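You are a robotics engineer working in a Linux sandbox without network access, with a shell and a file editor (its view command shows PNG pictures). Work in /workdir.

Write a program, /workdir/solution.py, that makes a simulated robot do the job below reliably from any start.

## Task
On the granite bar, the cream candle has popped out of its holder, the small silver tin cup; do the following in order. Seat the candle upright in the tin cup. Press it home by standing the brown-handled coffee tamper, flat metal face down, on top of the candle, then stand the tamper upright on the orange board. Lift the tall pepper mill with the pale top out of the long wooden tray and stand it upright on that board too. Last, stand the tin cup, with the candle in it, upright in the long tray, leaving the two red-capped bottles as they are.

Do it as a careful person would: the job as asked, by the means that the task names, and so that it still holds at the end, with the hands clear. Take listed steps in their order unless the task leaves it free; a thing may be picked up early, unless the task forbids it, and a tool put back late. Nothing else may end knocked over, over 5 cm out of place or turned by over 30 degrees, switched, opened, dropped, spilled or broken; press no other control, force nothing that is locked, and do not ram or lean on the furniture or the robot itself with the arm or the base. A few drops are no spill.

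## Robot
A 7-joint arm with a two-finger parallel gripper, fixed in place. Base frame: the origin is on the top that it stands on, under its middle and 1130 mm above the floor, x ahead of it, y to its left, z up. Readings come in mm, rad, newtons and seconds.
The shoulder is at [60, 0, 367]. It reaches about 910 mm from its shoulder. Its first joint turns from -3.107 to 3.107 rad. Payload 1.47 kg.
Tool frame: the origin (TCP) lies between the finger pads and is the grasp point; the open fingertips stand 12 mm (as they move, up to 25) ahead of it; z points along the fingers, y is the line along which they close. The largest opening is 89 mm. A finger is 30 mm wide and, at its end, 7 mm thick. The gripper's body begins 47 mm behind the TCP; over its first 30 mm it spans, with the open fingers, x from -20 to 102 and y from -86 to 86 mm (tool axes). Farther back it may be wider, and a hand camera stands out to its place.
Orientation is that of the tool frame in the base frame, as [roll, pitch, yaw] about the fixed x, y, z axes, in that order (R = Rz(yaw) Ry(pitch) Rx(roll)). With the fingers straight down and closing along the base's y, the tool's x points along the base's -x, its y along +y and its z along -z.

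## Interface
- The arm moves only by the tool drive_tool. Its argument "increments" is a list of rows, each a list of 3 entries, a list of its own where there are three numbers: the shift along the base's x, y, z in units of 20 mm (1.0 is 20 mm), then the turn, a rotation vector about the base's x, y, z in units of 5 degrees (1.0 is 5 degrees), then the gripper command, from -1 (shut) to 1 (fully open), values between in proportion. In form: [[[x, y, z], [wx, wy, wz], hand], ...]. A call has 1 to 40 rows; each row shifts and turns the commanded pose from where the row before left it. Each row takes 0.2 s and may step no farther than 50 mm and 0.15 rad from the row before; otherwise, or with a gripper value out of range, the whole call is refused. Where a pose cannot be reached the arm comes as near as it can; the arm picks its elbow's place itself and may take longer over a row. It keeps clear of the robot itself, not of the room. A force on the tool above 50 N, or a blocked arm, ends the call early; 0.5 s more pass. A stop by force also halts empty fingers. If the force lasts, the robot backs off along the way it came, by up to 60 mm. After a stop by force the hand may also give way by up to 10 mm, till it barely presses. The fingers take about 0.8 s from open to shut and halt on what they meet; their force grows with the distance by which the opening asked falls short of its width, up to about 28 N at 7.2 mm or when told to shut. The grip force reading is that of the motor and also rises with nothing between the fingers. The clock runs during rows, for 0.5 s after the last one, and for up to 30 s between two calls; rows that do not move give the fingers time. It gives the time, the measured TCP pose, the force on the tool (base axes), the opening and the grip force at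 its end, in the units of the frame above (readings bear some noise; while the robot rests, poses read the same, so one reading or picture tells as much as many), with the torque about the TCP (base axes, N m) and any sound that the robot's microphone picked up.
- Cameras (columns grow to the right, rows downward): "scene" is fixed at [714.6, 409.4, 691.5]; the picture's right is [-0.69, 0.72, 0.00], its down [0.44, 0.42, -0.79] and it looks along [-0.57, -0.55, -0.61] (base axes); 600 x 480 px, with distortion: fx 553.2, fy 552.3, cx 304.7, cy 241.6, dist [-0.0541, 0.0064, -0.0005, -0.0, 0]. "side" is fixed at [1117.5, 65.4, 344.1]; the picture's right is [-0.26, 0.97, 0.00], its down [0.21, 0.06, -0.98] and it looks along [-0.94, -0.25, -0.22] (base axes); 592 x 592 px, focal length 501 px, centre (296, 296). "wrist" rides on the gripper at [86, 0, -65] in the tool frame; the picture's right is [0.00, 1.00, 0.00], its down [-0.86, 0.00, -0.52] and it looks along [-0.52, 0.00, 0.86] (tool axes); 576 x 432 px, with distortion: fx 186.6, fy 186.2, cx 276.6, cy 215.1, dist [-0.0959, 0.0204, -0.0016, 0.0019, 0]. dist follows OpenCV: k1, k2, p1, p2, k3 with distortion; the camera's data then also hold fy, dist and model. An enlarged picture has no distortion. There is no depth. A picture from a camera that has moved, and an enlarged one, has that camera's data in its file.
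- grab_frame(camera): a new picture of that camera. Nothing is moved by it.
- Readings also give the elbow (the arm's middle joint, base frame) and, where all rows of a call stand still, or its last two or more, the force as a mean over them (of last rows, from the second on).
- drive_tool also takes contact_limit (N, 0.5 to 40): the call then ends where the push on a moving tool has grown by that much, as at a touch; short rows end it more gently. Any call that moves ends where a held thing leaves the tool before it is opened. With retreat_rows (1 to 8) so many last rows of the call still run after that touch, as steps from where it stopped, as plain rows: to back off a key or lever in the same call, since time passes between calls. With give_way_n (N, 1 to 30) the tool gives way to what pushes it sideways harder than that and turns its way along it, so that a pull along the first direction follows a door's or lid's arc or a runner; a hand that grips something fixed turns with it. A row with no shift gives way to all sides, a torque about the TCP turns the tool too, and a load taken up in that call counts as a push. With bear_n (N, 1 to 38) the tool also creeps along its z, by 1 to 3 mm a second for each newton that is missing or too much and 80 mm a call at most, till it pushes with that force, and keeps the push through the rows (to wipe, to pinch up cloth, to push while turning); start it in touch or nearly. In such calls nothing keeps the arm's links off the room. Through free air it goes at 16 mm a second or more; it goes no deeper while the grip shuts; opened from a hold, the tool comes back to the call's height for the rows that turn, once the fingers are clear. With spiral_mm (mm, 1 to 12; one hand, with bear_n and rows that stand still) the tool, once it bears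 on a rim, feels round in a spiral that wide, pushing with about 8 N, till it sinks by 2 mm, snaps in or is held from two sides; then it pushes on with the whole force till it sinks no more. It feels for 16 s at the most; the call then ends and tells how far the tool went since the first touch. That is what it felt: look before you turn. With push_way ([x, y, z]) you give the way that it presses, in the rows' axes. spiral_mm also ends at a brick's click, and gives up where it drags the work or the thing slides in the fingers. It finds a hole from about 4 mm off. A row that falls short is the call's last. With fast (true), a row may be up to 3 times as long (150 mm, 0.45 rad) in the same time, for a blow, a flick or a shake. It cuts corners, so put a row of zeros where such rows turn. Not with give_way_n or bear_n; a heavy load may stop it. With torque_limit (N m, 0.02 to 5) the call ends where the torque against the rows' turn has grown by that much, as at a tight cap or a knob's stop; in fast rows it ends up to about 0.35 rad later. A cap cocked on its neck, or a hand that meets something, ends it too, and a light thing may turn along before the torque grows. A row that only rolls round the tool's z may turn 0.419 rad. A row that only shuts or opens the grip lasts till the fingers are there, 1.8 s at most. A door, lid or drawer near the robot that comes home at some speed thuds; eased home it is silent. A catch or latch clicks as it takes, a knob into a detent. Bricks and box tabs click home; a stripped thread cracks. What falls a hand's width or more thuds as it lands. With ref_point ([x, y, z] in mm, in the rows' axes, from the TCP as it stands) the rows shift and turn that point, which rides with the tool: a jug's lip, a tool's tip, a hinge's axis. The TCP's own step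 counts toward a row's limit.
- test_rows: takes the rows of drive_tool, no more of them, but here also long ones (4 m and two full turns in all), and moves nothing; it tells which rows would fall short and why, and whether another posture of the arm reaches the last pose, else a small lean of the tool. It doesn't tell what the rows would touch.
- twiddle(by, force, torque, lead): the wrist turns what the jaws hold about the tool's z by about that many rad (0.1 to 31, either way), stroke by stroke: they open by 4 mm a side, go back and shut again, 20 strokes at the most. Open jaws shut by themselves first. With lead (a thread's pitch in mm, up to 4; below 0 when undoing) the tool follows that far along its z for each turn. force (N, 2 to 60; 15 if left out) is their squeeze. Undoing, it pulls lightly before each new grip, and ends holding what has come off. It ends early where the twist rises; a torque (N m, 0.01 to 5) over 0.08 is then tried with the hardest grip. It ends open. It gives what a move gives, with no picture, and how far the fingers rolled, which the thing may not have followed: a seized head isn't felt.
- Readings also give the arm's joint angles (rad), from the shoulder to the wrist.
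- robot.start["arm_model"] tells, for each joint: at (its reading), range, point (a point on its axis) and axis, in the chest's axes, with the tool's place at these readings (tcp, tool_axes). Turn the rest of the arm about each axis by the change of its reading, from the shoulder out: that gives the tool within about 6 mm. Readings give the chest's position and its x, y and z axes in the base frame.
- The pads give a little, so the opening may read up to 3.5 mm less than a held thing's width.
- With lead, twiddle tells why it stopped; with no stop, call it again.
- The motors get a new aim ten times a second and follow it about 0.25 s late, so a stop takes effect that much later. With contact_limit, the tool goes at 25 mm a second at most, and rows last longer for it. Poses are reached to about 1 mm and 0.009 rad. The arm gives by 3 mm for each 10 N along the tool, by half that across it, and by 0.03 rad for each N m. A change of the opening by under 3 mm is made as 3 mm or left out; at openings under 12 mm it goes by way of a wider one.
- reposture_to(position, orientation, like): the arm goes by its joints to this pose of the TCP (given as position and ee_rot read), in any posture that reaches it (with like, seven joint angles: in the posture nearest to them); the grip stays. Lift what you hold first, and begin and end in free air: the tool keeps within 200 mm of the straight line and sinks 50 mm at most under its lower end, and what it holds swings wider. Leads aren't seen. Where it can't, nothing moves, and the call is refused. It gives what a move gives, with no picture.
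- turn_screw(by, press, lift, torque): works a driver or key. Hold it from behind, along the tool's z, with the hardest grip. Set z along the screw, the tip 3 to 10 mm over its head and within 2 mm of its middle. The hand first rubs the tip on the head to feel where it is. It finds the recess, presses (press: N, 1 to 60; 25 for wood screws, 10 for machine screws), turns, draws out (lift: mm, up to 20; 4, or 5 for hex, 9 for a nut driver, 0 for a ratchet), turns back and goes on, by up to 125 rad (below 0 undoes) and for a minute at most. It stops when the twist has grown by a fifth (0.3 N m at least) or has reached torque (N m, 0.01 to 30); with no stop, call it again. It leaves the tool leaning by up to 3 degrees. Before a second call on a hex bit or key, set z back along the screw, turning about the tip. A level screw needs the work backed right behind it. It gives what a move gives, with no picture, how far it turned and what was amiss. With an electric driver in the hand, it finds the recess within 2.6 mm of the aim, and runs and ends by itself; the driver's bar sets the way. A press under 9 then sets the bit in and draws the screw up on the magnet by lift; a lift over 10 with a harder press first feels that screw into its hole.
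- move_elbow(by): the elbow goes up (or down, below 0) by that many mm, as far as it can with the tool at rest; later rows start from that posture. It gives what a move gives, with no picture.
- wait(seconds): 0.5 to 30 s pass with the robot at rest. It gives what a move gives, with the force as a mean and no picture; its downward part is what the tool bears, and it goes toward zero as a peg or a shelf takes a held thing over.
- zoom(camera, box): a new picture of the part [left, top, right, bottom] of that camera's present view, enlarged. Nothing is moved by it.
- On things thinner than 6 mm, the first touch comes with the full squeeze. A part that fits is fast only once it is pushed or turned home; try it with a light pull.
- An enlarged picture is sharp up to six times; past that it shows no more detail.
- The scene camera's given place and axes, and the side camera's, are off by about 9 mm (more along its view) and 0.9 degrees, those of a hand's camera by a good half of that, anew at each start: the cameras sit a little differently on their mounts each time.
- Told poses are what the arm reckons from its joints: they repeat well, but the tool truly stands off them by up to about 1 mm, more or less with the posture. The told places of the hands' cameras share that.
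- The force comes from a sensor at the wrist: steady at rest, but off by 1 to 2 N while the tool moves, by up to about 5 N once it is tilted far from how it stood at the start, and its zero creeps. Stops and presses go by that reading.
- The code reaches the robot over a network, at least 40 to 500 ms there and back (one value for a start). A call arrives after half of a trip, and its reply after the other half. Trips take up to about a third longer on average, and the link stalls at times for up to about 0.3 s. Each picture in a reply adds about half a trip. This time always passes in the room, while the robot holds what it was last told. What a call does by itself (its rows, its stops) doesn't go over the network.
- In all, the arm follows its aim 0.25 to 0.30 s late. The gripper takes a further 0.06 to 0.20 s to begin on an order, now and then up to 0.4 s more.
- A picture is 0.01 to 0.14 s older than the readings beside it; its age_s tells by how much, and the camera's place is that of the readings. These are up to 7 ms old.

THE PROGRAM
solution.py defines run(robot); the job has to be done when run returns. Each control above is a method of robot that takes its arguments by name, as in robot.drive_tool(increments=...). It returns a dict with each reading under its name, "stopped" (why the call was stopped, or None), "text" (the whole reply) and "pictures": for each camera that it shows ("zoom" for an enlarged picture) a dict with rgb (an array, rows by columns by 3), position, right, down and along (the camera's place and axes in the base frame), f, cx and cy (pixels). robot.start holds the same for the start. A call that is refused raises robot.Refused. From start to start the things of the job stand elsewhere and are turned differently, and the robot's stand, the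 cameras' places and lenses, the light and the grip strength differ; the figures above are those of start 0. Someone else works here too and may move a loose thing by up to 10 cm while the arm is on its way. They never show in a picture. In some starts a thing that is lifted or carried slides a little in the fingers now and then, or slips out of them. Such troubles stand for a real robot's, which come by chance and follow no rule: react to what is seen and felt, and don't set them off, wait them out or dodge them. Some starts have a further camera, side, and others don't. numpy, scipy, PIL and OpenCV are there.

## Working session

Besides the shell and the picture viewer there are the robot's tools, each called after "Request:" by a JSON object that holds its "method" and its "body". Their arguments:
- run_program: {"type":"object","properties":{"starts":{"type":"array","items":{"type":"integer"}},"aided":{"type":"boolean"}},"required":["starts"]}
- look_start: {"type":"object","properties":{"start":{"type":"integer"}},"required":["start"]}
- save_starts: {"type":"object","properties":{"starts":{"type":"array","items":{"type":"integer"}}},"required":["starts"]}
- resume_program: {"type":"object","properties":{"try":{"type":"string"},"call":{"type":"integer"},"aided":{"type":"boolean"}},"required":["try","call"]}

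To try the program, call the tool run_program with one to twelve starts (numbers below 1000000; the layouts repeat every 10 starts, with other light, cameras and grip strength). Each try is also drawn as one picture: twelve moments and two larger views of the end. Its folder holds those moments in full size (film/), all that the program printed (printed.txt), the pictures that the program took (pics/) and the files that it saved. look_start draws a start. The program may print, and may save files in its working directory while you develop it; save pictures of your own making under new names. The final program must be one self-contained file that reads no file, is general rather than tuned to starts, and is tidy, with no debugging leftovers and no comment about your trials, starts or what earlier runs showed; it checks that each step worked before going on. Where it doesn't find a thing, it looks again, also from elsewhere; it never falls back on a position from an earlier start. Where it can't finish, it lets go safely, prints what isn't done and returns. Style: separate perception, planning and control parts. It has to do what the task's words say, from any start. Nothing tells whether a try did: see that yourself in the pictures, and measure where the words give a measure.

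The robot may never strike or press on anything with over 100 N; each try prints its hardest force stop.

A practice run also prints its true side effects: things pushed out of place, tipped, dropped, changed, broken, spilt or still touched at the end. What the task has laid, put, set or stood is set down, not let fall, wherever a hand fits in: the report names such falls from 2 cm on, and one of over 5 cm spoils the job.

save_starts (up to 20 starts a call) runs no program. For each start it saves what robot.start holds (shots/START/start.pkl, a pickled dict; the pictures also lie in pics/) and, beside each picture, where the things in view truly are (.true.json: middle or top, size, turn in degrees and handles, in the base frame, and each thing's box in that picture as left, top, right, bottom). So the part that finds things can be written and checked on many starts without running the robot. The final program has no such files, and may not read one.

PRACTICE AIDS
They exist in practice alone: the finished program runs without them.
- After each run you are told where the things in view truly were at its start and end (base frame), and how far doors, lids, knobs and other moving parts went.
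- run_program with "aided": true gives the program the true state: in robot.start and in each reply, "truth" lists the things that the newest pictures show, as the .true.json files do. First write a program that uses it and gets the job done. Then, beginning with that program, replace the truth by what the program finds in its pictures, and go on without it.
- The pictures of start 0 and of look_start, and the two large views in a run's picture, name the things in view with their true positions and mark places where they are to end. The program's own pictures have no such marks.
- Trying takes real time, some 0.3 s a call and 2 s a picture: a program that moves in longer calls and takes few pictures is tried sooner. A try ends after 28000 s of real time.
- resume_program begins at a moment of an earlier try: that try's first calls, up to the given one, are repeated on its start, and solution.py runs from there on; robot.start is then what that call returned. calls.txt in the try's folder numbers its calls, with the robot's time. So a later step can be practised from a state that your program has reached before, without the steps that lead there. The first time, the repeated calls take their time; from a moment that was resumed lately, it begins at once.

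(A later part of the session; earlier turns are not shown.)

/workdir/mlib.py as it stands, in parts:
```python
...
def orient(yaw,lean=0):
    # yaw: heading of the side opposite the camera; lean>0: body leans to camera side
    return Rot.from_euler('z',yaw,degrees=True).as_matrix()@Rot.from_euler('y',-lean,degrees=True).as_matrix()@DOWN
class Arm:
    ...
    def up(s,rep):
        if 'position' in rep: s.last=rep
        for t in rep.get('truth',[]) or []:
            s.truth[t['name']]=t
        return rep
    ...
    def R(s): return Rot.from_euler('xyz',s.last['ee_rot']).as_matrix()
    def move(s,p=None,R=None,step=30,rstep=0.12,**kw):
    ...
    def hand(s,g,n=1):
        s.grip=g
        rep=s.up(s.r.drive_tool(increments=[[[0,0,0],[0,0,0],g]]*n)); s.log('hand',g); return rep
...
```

Request:
{"method": "run_program", "body": {"starts": [0], "aided": true}}

```text
start 0: the program crashed; ended at 4 s after 6 calls; force stops 0; side effects: none; picture: runs/002_start0/film.png
truly, at the start (base frame, mm): candle middle [435.0, -144.0, 35.0], turned -54.0 degrees; tin cup middle [219.0, -171.0, 25.0], turned -12.0 degrees; tamper middle [371.0, 135.0, 43.0], turned 56.0 degrees; orange board middle [340.0, -10.0, 2.0], turned 90.0 degrees; pepper pot middle [271.0, -400.0, 136.0], turned 90.0 degrees; wooden tray middle [270.0, -480.0, 31.0], turned 90.0 degrees; vinegar bottle middle [271.0, -495.0, 130.0], turned -105.0 degrees; straw mat middle [301.0, -468.0, 2.0], its own corners [[403.0, -703.0, 2.0], [401.0, -246.0, 2.0], [204.0, -237.0, 2.0], [206.0, -694.0, 2.0]], 100% lying open; vinegar bottle middle [271.0, -575.0, 130.0], turned -143.0 degrees
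truly, at the end (base frame, mm): candle middle [435.0, -144.0, 35.0], turned -54.0 degrees; tin cup middle [219.0, -171.0, 25.0], turned -12.0 degrees; tamper middle [371.0, 135.0, 43.0], turned 56.0 degrees; orange board middle [340.0, -10.0, 2.0], turned 90.0 degrees; pepper pot middle [271.0, -400.0, 136.0], turned 90.0 degrees; wooden tray middle [270.0, -480.0, 31.0], turned 90.0 degrees; microwave power dial middle [398.0, 321.0, 212.0], turned to 180.0 degrees (shut 0.0, open 180.0)
truly, parts that move: microwave power dial turns from 0 (shut) to 180 (open) degrees: 180 at the start, 180 to 180 on the way, 180 at the end
 [-0.487, -0.415, 0.178, 2.372, 0.077, 1.178, 2.787]
elbow: [2.1, 41.1, 655.9]
joints allow a turn about the tool's z of: [0.349, -6.283]
chest position: [0.1, -0.1, 366.9]
chest axes: [[1.0, 0.0, 0.0], [0.0, 1.0, 0.0], [0.0, 0.0, 1.0]] dict_keys(['stopped', 'text', 'clock', 'position', 'ee_rot', 'ft_force', 'moment', 'grip_width', 'gripper_force', 'joint angles', 'elbow', "joints allow a turn about the tool's z of", 'chest position', 'chest axes', 'truth', 'pictures']) dict_keys([])
zoom side [218, 333, 336, 451] {'position': array([1117.5,   65.4,  344.1]), 'right': array([-0.2551,  0.9669,  0.    ]), 'down': array([ 0.2096,  0.0553, -0.9762]), 'along': array([-0.9439, -0.249 , -0.2167]), 'f': 2513.1, 'cx': 391.3, 'cy': -185.6, 'age_s': 0.023, 'rgb': (592, 592, 3)}
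zoom side [250, 306, 342, 398] {'position': array([1117.5,   65.4,  344.1]), 'right': array([-0.2551,  0.9669,  0.    ]), 'down': array([ 0.2096,  0.0553, -0.9762]), 'along': array([-0.9439, -0.249 , -0.2167]), 'f': 3223.3, 'cx': 296.0, 'cy': -64.3, 'age_s': 0.018, 'rgb': (592, 592, 3)}
zoom side [407, 330, 527, 449] {'position': array([1117.5,   65.4,  344.1]), 'right': array([-0.2551,  0.9669,  0.    ]), 'down': array([ 0.2096,  0.0553, -0.9762]), 'along': array([-0.9439, -0.249 , -0.2167]), 'f': 2471.2, 'cx': -547.6, 'cy': -165.3, 'age_s': 0.036, 'rgb': (592, 592, 3)}
zoom side [95, 217, 252, 374] {'position': array([1117.5,   65.4,  344.1]), 'right': array([-0.2551,  0.9669,  0.    ]), 'down': array([ 0.2096,  0.0553, -0.9762]), 'along': array([-0.9439, -0.249 , -0.2167]), 'f': 1888.8, 'cx': 757.9, 'cy': 297.9, 'age_s': 0.032, 'rgb': (592, 592, 3)}
3.77 times; it has an f, cx and cy of its own dict_keys(['stopped', 'text', '3.77 times; it has an f, cx and cy of its own', 'truth', 'pictures'])
Traceback (most recent call last):
  File "solution.py", line 52, in run
    zoom(a,'side',a.p+[0,0,100],170)
    ~~~~^^^^^^^^^^^^^^^^^^^^^^^^^^^^
  File "solution.py", line 41, in zoom
    rep=a.r.zoom(camera=cam,box=[int(u-h),int(v-h),int(u+h),int(v+h)])
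Refused: -15 is not a number from 0 to 592
```

```bash
cd /workdir; cat mlib.py > solution.py; cat >> solution.py <<'EOF'
def proj(p,X):
    d=np.array(X)-p['position']; z=d@p['along']
    return np.array([p['cx']+p['f']*(d@p['right'])/z,p['cy']+p['f']*(d@p['down'])/z]),p['f']/z
def zoom(a,cam,X,half):
    p=a.r.grab_frame(camera=cam)['pictures'][cam] if cam=='wrist' else a.r.start['pictures'][cam]
    (u,v),k=proj(p,X); h=half*k; H,W=p['rgb'].shape[:2]
    box=[max(0,int(u-h)),max(0,int(v-h)),min(W,int(u+h)),min(H,int(v+h))]
    rep=a.r.zoom(camera=cam,box=box)
    z=rep['pictures']['zoom']; print('zoom',cam,box,{k:(v if k!='rgb' else v.shape) for k,v in z.items()})
    return rep
def run(robot):
    a=Arm(robot)
    rep=a.move([400,-100,300]); print(rep['text'])
    T={k:np.array(v['centre']) for k,v in a.truth.items()}
    zoom(a,'side',a.p+[0,0,130],190)
    a.move(R=orient(103))
    zoom(a,'side',a.p+[0,0,130],190)
    a.hand(-1)
    a.move(R=orient(193))
    zoom(a,'side',a.p+[0,0,130],190)
    robot.grab_frame(camera='wrist')
    a.hand(1)
    a.move(R=orient(90))
    for n in ['candle','tin cup','tamper']:
        a.move([T[n][0],T[n][1],170]); zoom(a,'wrist',T[n],70)
    a.move([300,-200,330],orient(180))
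    a.move([271,-400,330]); zoom(a,'wrist',[270,-420,100],200)
    print(a.last['text'])
EOF
```

```text
(no output)
```

Request:
{"method": "run_program", "body": {"starts": [0], "aided": true}}

```text
start 0: the program ran to its end; ended at 36 s after 23 calls; force stops 0; side effects: none; picture: runs/003_start0/film.png
truly, at the start (base frame, mm): candle middle [435.0, -144.0, 35.0], turned -54.0 degrees; tin cup middle [219.0, -171.0, 25.0], turned -12.0 degrees; tamper middle [371.0, 135.0, 43.0], turned 56.0 degrees; orange board middle [340.0, -10.0, 2.0], turned 90.0 degrees; pepper pot middle [271.0, -400.0, 136.0], turned 90.0 degrees; wooden tray middle [270.0, -480.0, 31.0], turned 90.0 degrees; vinegar bottle middle [271.0, -495.0, 130.0], turned -105.0 degrees; straw mat middle [301.0, -468.0, 2.0], its own corners [[403.0, -703.0, 2.0], [401.0, -246.0, 2.0], [204.0, -237.0, 2.0], [206.0, -694.0, 2.0]], 100% lying open; vinegar bottle middle [271.0, -575.0, 130.0], turned -143.0 degrees
truly, at the end (base frame, mm): candle middle [435.0, -144.0, 35.0], turned -54.0 degrees; tin cup middle [219.0, -171.0, 25.0], turned -12.0 degrees; tamper middle [371.0, 135.0, 43.0], turned 56.0 degrees; orange board middle [340.0, -10.0, 2.0], turned 90.0 degrees; pepper pot middle [271.0, -400.0, 136.0], turned 90.0 degrees; wooden tray middle [270.0, -480.0, 31.0], turned 90.0 degrees; vinegar bottle middle [271.0, -495.0, 130.0], turned -105.0 degrees; vinegar bottle middle [271.0, -575.0, 130.0], turned -143.0 degrees; straw mat middle [301.0, -468.0, 2.0], its own corners [[403.0, -703.0, 2.0], [401.0, -246.0, 2.0], [204.0, -237.0, 2.0], [206.0, -694.0, 2.0]], 100% lying open
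truly, parts that move: microwave power dial turns from 0 (shut) to 180 (open) degrees: 180 at the start, 180 to 180 on the way, 180 at the end; microwave timer dial turns from 0 (shut) to 300 (open) degrees: -0 at the start, -0 to -0 on the way, -0 at the end; microwave door turns from 0 (shut) to 100 (open) degrees: 0 at the start, 0 to 0 on the way, 0 at the end; microwave turntable turns from 0 (shut) to 90 (open) degrees: 0 at the start, 0 to 0 on the way, 0 at the end
, 'along': array([-0.9439, -0.249 , -0.2167]), 'f': 1090.2, 'cx': 261.2, 'cy': 644.2, 'age_s': 0.036, 'rgb': (592, 592, 3)}
hand 1 t 14.8 p [400.6, -100.0, 299.7] F [0.3, -0.1, 0.0] M [0.01, 0.05, 0.0] w 88.8 0.1 stop None
move [ 400.6 -100.   299.7] t 18.7 p [400.0, -100.4, 299.5] F [0.0, -0.1, 0.0] M [0.02, 0.0, 0.0] w 88.8 0.1 stop None
move [ 435. -144.  170.] t 20.5 p [435.9, -143.9, 170.3] F [0.3, 0.2, 0.2] M [-0.03, 0.04, -0.01] w 88.8 0.0 stop None
zoom wrist [218, 129, 338, 250] {'position': array([ 436.4, -230.6,  235.6]), 'right': array([-1.0e+00, -9.0e-04, -4.8e-03]), 'down': array([-0.0033,  0.8569,  0.5155]), 'along': array([ 0.0036,  0.5155, -0.8569]), 'f': 653.0, 'cx': 283.6, 'cy': 310.7, 'age_s': 0.04, 'rgb': (435, 576, 3)}
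move [ 219. -171.  170.] t 23.8 p [218.3, -170.7, 170.3] F [0.5, 0.0, 0.2] M [0.02, 0.06, 0.0] w 88.8 0.0 stop None
zoom wrist [219, 128, 335, 244] {'position': array([ 219.8, -257.8,  235.5]), 'right': array([-1.0e+00, -3.0e-04, -4.7e-03]), 'down': array([-0.0026,  0.8572,  0.515 ]), 'along': array([ 0.0038,  0.515 , -0.8572]), 'f': 681.4, 'cx': 287.3, 'cy': 327.8, 'age_s': 0.04, 'rgb': (435, 576, 3)}
move [371. 135. 170.] t 27.9 p [371.4, 136.3, 170.3] F [0.4, -0.1, 0.4] M [0.02, 0.06, 0.0] w 88.8 0.1 stop None
zoom wrist [215, 130, 340, 254] {'position': array([371.6,  48.4, 235.7]), 'right': array([-1.0e+00, -6.0e-04, -4.6e-03]), 'down': array([-0.0029,  0.857 ,  0.5153]), 'along': array([ 0.0036,  0.5153, -0.857 ]), 'f': 637.0, 'cx': 285.4, 'cy': 299.6, 'age_s': 0.019, 'rgb': (435, 576, 3)}
move [ 300. -200.  330.] t 32.5 p [299.1, -201.1, 330.2] F [0.1, -0.1, 0.7] M [0.0, 0.03, 0.01] w 88.8 0.1 stop None
move [ 271. -400.  330.] t 34.7 p [271.9, -399.9, 330.7] F [0.3, 0.1, 0.1] M [-0.01, 0.05, -0.01] w 88.8 0.1 stop None
zoom wrist [165, 42, 415, 292] {'position': array([ 358.5, -398.9,  395.1]), 'right': array([-0.0033, -1.    , -0.0024]), 'down': array([-0.8562,  0.0016,  0.5166]), 'along': array([-0.5166,  0.0038, -0.8562]), 'f': 295.9, 'cx': 265.2, 'cy': 304.2, 'age_s': 0.05, 'rgb': (435, 576, 3)}
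clock: 34.7
position: [271.9, -399.9, 330.7]
ee_rot: [-3.137, 0.0, -0.002]
ft_force: [0.3, 0.1, 0.1]
moment: [-0.01, 0.05, -0.01]
grip_width: 88.8
gripper_force: 0.1
joint angles: [0.051, -0.122, -1.098, 2.089, -0.119, 1.114, -0.988]
elbow: [51.0, -46.9, 661.0]
joints allow a turn about the tool's z of: [4.014, -2.793]
chest position: [0.1, -0.1, 366.9]
chest axes: [[1.0, 0.0, 0.0], [0.0, 1.0, 0.0], [0.0, 0.0, 1.0]]
```

```bash
cd /workdir; ls runs/002_start0/pics runs/003_start0/pics runs/003_start0 runs/003_start0/film; cat runs/003_start0/calls.txt | cut -c1-150 | head; grep -E '^(move|hand)' runs/003_start0/printed.txt
cat > mont.py <<'EOF'
import sys,cv2,numpy as np
def mont(ims,out,cols=3,w=None):
    ims=[cv2.imread(i) if isinstance(i,str) else i for i in ims]
    if w: ims=[cv2.resize(i,(w,int(i.shape[0]*w/i.shape[1])),interpolation=cv2.INTER_AREA) for i in ims]
    H=max(i.shape[0] for i in ims);W=max(i.shape[1] for i in ims)
    rows=(len(ims)+cols-1)//cols
    c=np.zeros((rows*H,cols*W,3),np.uint8)
    for k,i in enumerate(ims):
        if i.ndim==2: i=np.dstack([i]*3)
        c[k//cols*H:k//cols*H+i.shape[0],k%cols*W:k%cols*W+i.shape[1]]=i
    cv2.imwrite(out,c)
if __name__=='__main__':
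    mont(sys.argv[4:],sys.argv[1],int(sys.argv[2]),int(sys.argv[3]) or None)
EOF
python3 mont.py tmp/a.png 4 450 runs/002_start0/pics/*zoom*.png $(ls runs/003_start0/pics/*zoom*.png | head -3)
python3 mont.py tmp/b.png 3 0 $(ls runs/003_start0/pics/*zoom*.png | tail -4) $(ls runs/003_start0/pics/*wrist.png | grep -v zoom| sed -n '2p;4p')
```

```text
runs/002_start0/pics:
000_scene.json
000_scene.png
000_side.json
000_side.png
000_wrist.json
000_wrist.png
002_zoom.json
002_zoom.png
003_zoom.json
003_zoom.png
004_zoom.json
004_zoom.png
005_zoom.json
005_zoom.png

runs/003_start0:
calls.txt
film
film.png
pics
printed.txt
solution.py

runs/003_start0/film:
00_0s.png
01_6s.png
02_6s.png
03_12s.png
04_12s.png
05_19s.png
06_19s.png
07_24s.png
08_24s.png
09_32s.png
10_32s.png
11_36s.png

runs/003_start0/pics:
000_scene.json
000_scene.png
000_side.json
000_side.png
000_wrist.json
000_wrist.png
002_zoom.json
002_zoom.png
005_zoom.json
005_zoom.png
009_zoom.json
009_zoom.png
010_wrist.json
010_wrist.png
015_wrist.json
015_wrist.png
016_zoom.json
016_zoom.png
019_wrist.json
019_wrist.png
020_zoom.json
020_zoom.png
022_wrist.json
022_wrist.png
023_zoom.json
023_zoom.png
027_wrist.json
027_wrist.png
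028_zoom.json
028_zoom.png
1 1.9 s drive_tool
2 2.2 s zoom
3 6.2 s drive_tool
4 6.5 s zoom
5 8.4 s drive_tool
6 12.1 s drive_tool
7 12.4 s zoom
8 12.8 s grab_frame
9 14.8 s drive_tool
10 18.7 s drive_tool
move [ 400. -100.  300.] t 1.9 p [399.8, -99.9, 300.1] F [0.0, -0.1, 0.1] M [0.02, 0.01, 0.0] w 88.8 0.0 stop None
move [399.8 -99.9 300.1] t 6.2 p [400.2, -99.7, 299.6] F [-0.1, 0.0, 0.1] M [0.01, -0.01, 0.01] w 88.8 0.0 stop None
hand -1 t 8.4 p [400.2, -99.6, 300.2] F [0.2, -0.1, 0.3] M [0.02, 0.02, -0.01] w 0.0 18.0 stop None
move [400.2 -99.6 300.2] t 12.1 p [400.5, -100.0, 299.7] F [0.2, -0.1, 0.2] M [0.02, 0.03, 0.0] w 0.0 18.1 stop None
hand 1 t 14.8 p [400.6, -100.0, 299.7] F [0.3, -0.1, 0.0] M [0.01, 0.05, 0.0] w 88.8 0.1 stop None
move [ 400.6 -100.   299.7] t 18.7 p [400.0, -100.4, 299.5] F [0.0, -0.1, 0.0] M [0.02, 0.0, 0.0] w 88.8 0.1 stop None
move [ 435. -144.  170.] t 20.5 p [435.9, -143.9, 170.3] F [0.3, 0.2, 0.2] M [-0.03, 0.04, -0.01] w 88.8 0.0 stop None
move [ 219. -171.  170.] t 23.8 p [218.3, -170.7, 170.3] F [0.5, 0.0, 0.2] M [0.02, 0.06, 0.0] w 88.8 0.0 stop None
move [371. 135. 170.] t 27.9 p [371.4, 136.3, 170.3] F [0.4, -0.1, 0.4] M [0.02, 0.06, 0.0] w 88.8 0.1 stop None
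move [ 300. -200.  330.] t 32.5 p [299.1, -201.1, 330.2] F [0.1, -0.1, 0.7] M [0.0, 0.03, 0.01] w 88.8 0.1 stop None
move [ 271. -400.  330.] t 34.7 p [271.9, -399.9, 330.7] F [0.3, 0.1, 0.1] M [-0.01, 0.05, -0.01] w 88.8 0.1 stop None
```

View /workdir/tmp/a.png

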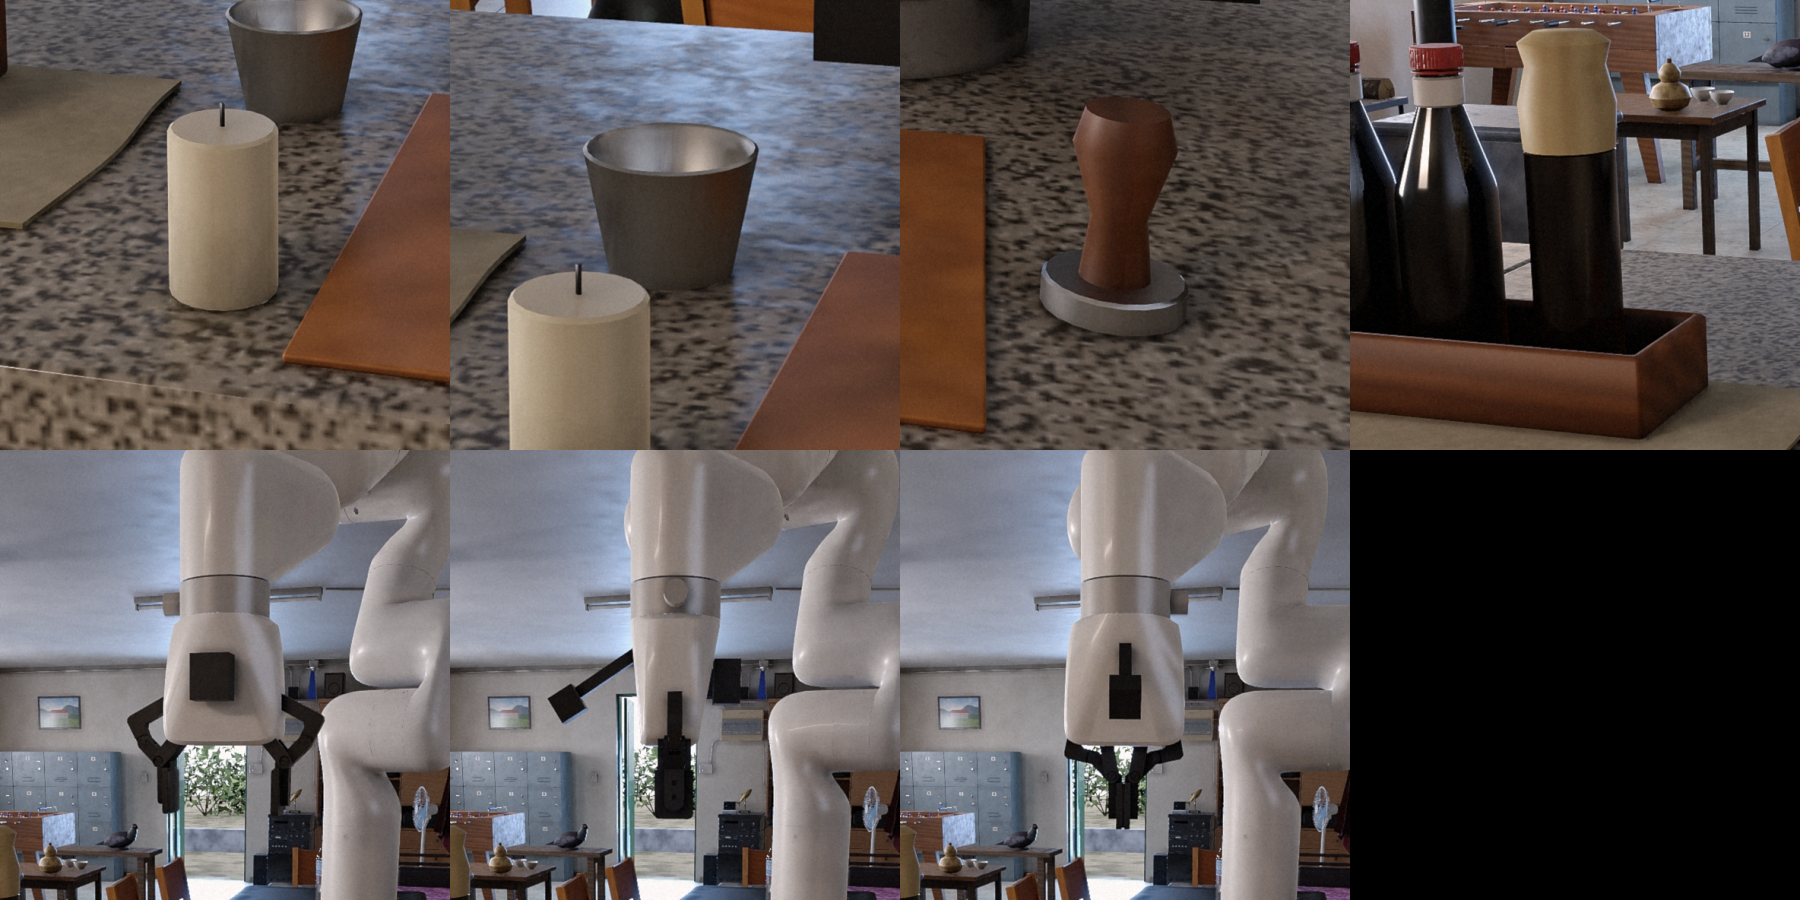

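View /workdir/tmp/b.png

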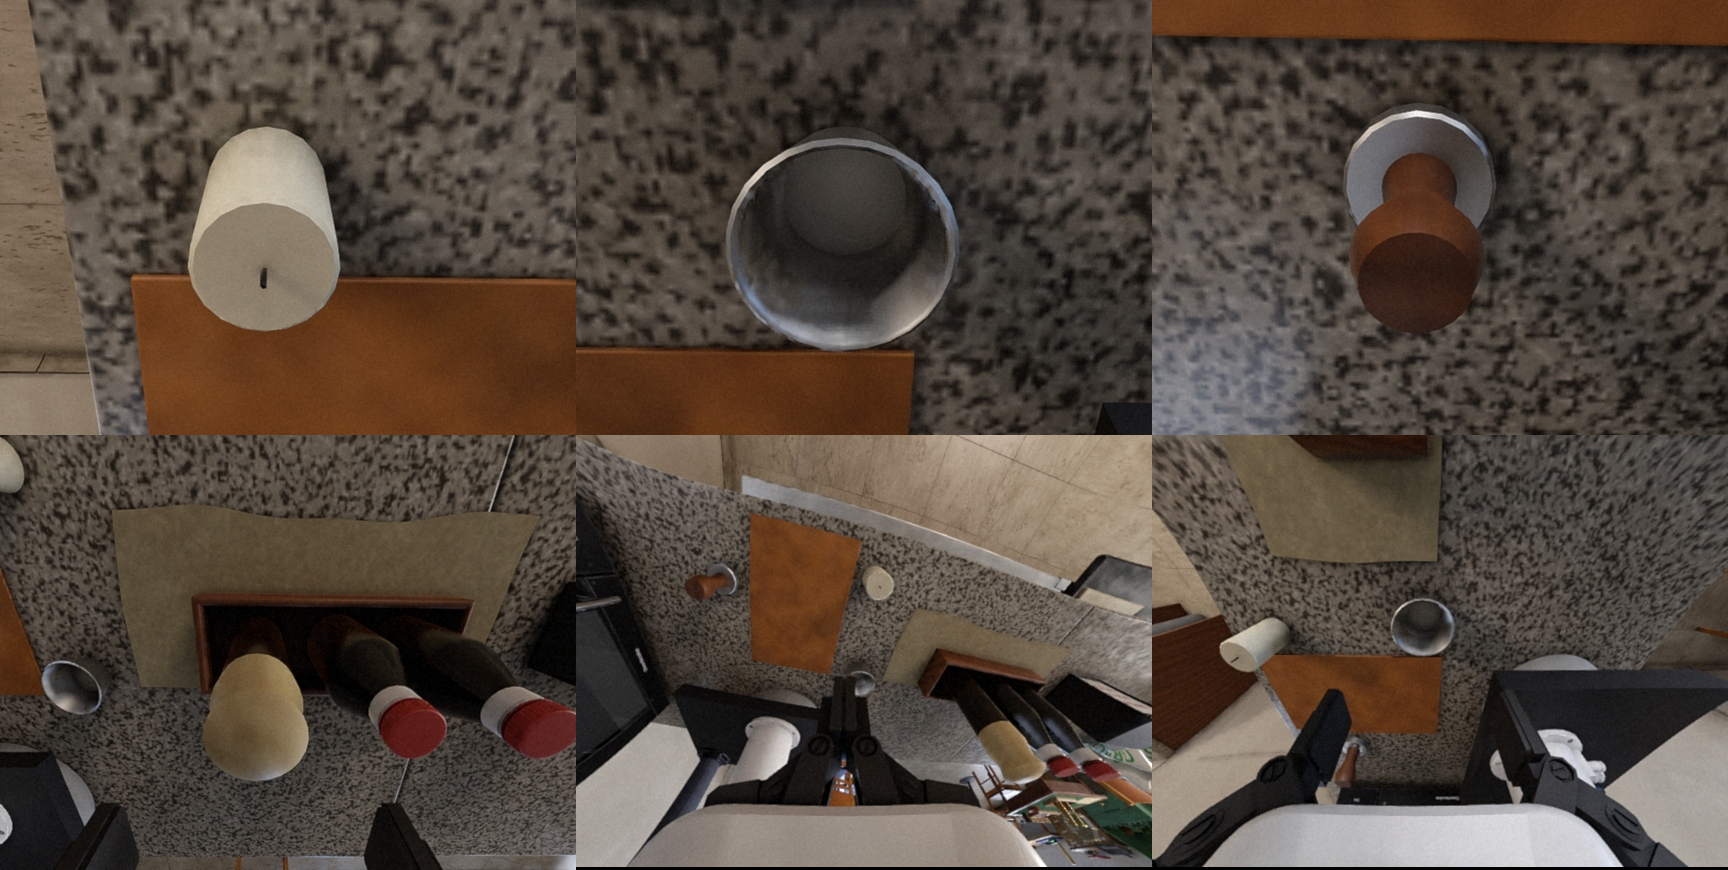

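```bash
cd /workdir; cat mlib.py > solution.py; cat >> solution.py <<'EOF'
NAMES=['candle','tin cup','tamper','pepper pot','orange board','wooden tray']
class A2(Arm):
    seen={}
    def log(s,*a):
        Arm.log(s,*a)
        extra=[l for l in s.last['text'].split('\n') if l.split(':')[0] not in('clock','position','ee_rot','ft_force','moment','grip_width','gripper_force','joint angles','elbow','chest position','chest axes',"joints allow a turn about the tool's z of")]
        if extra: print('   TEXT',extra)
        for n in NAMES:
            t=s.truth.get(n)
            if t:
                k=(t['centre'],t['tilt'],t['foot_top_z'])
                if s.seen.get(n)!=k: print('      T',n,k); s.seen[n]=k
    def at(s,n): return np.array(s.truth[n]['centre'][:2])
def G(w): return w/88.8*2-1
def P(xy,z): return np.r_[xy,z]
def run(robot):
    a=A2(robot); a.log('start')
    a.up(robot.move_elbow(by=200)); print(a.last['joint angles'],a.last['elbow'])
    a.move(P(a.p[:2],340))
    def pick(n,z,R,hover):
        a.move(P(a.at(n),max(a.p[2],z+hover)) -np.r_[R[:2,2],0]*hover,R)
        for k in range(3):
            xy=a.at(n); a.move(P(xy,z)-R[:,2]*hover,R)
            if np.linalg.norm(a.at(n)-xy)<2: break
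        a.move(P(a.at(n),z),R,step=15)
        a.hand(-1)
    def put(xy,z,lim=4):
        a.move(P(xy,z+10),step=15)
        a.move(P(xy,z-12),step=2,contact_limit=lim)
    def held(n): return a.at(n)-a.p[:2]
    a.move([380,-100,340],orient(90)); a.move(R=orient(160))
    pick('candle',72,orient(160),80)
    a.move(a.p+[0,0,65],step=15)
    a.move(P(a.at('tin cup')-held('candle'),a.p[2]),step=20)
    put(a.at('tin cup')-held('candle'),76)
    a.hand(G(60)); a.move(a.p+[0,0,100]); a.hand(1)
    pick('tamper',72,orient(90,30),80)
    a.move(a.p+[0,0,10],step=15)
    a.move(a.p+[0,-60,20],step=15)
    a.move(a.p+[0,0,65],step=15)
    Rt=orient(160,30)
    a.move(P(a.at('tin cup'),a.p[2]),Rt,step=20)
    put(a.at('candle')-held('tamper'),72+74,10)
    a.hand(G(70)); a.up(robot.wait(seconds=2)); a.log('wait'); a.hand(-1)
    a.move(a.p+[0,0,20],step=15)
    b=a.at('orange board')
    a.move(P(b+[70,0],a.p[2]),step=20)
    put(a.at('orange board')+[70,0],76)
    a.hand(1); a.move(a.p-a.R[:,2]*80); a.move(P(a.p[:2],330),orient(180)); a.move(R=orient(200))
    mp=a.at('pepper pot')
    pick('pepper pot',232,orient(225),80)
    a.move(a.p+[0,0,85],step=15)
    a.move(P(a.at('orange board')+[-60,0],a.p[2]),step=20)
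    put(a.at('orange board')+[-60,0],224)
    a.hand(1); a.move(a.p+[0,0,90])
    pick('tin cup',56,orient(90),80)
    a.move(P(a.p[:2],130),step=15)
    spot=a.at('wooden tray')+[0,90]
    a.move(P(spot+[0,120],130),orient(135),step=20)
    a.move(P(spot,130),orient(135),step=20)
    put(spot-held('tin cup'),68)
    a.hand(G(78)); a.move(P(a.p[:2],330)); a.hand(1)
EOF
```

```text
(no output)
```

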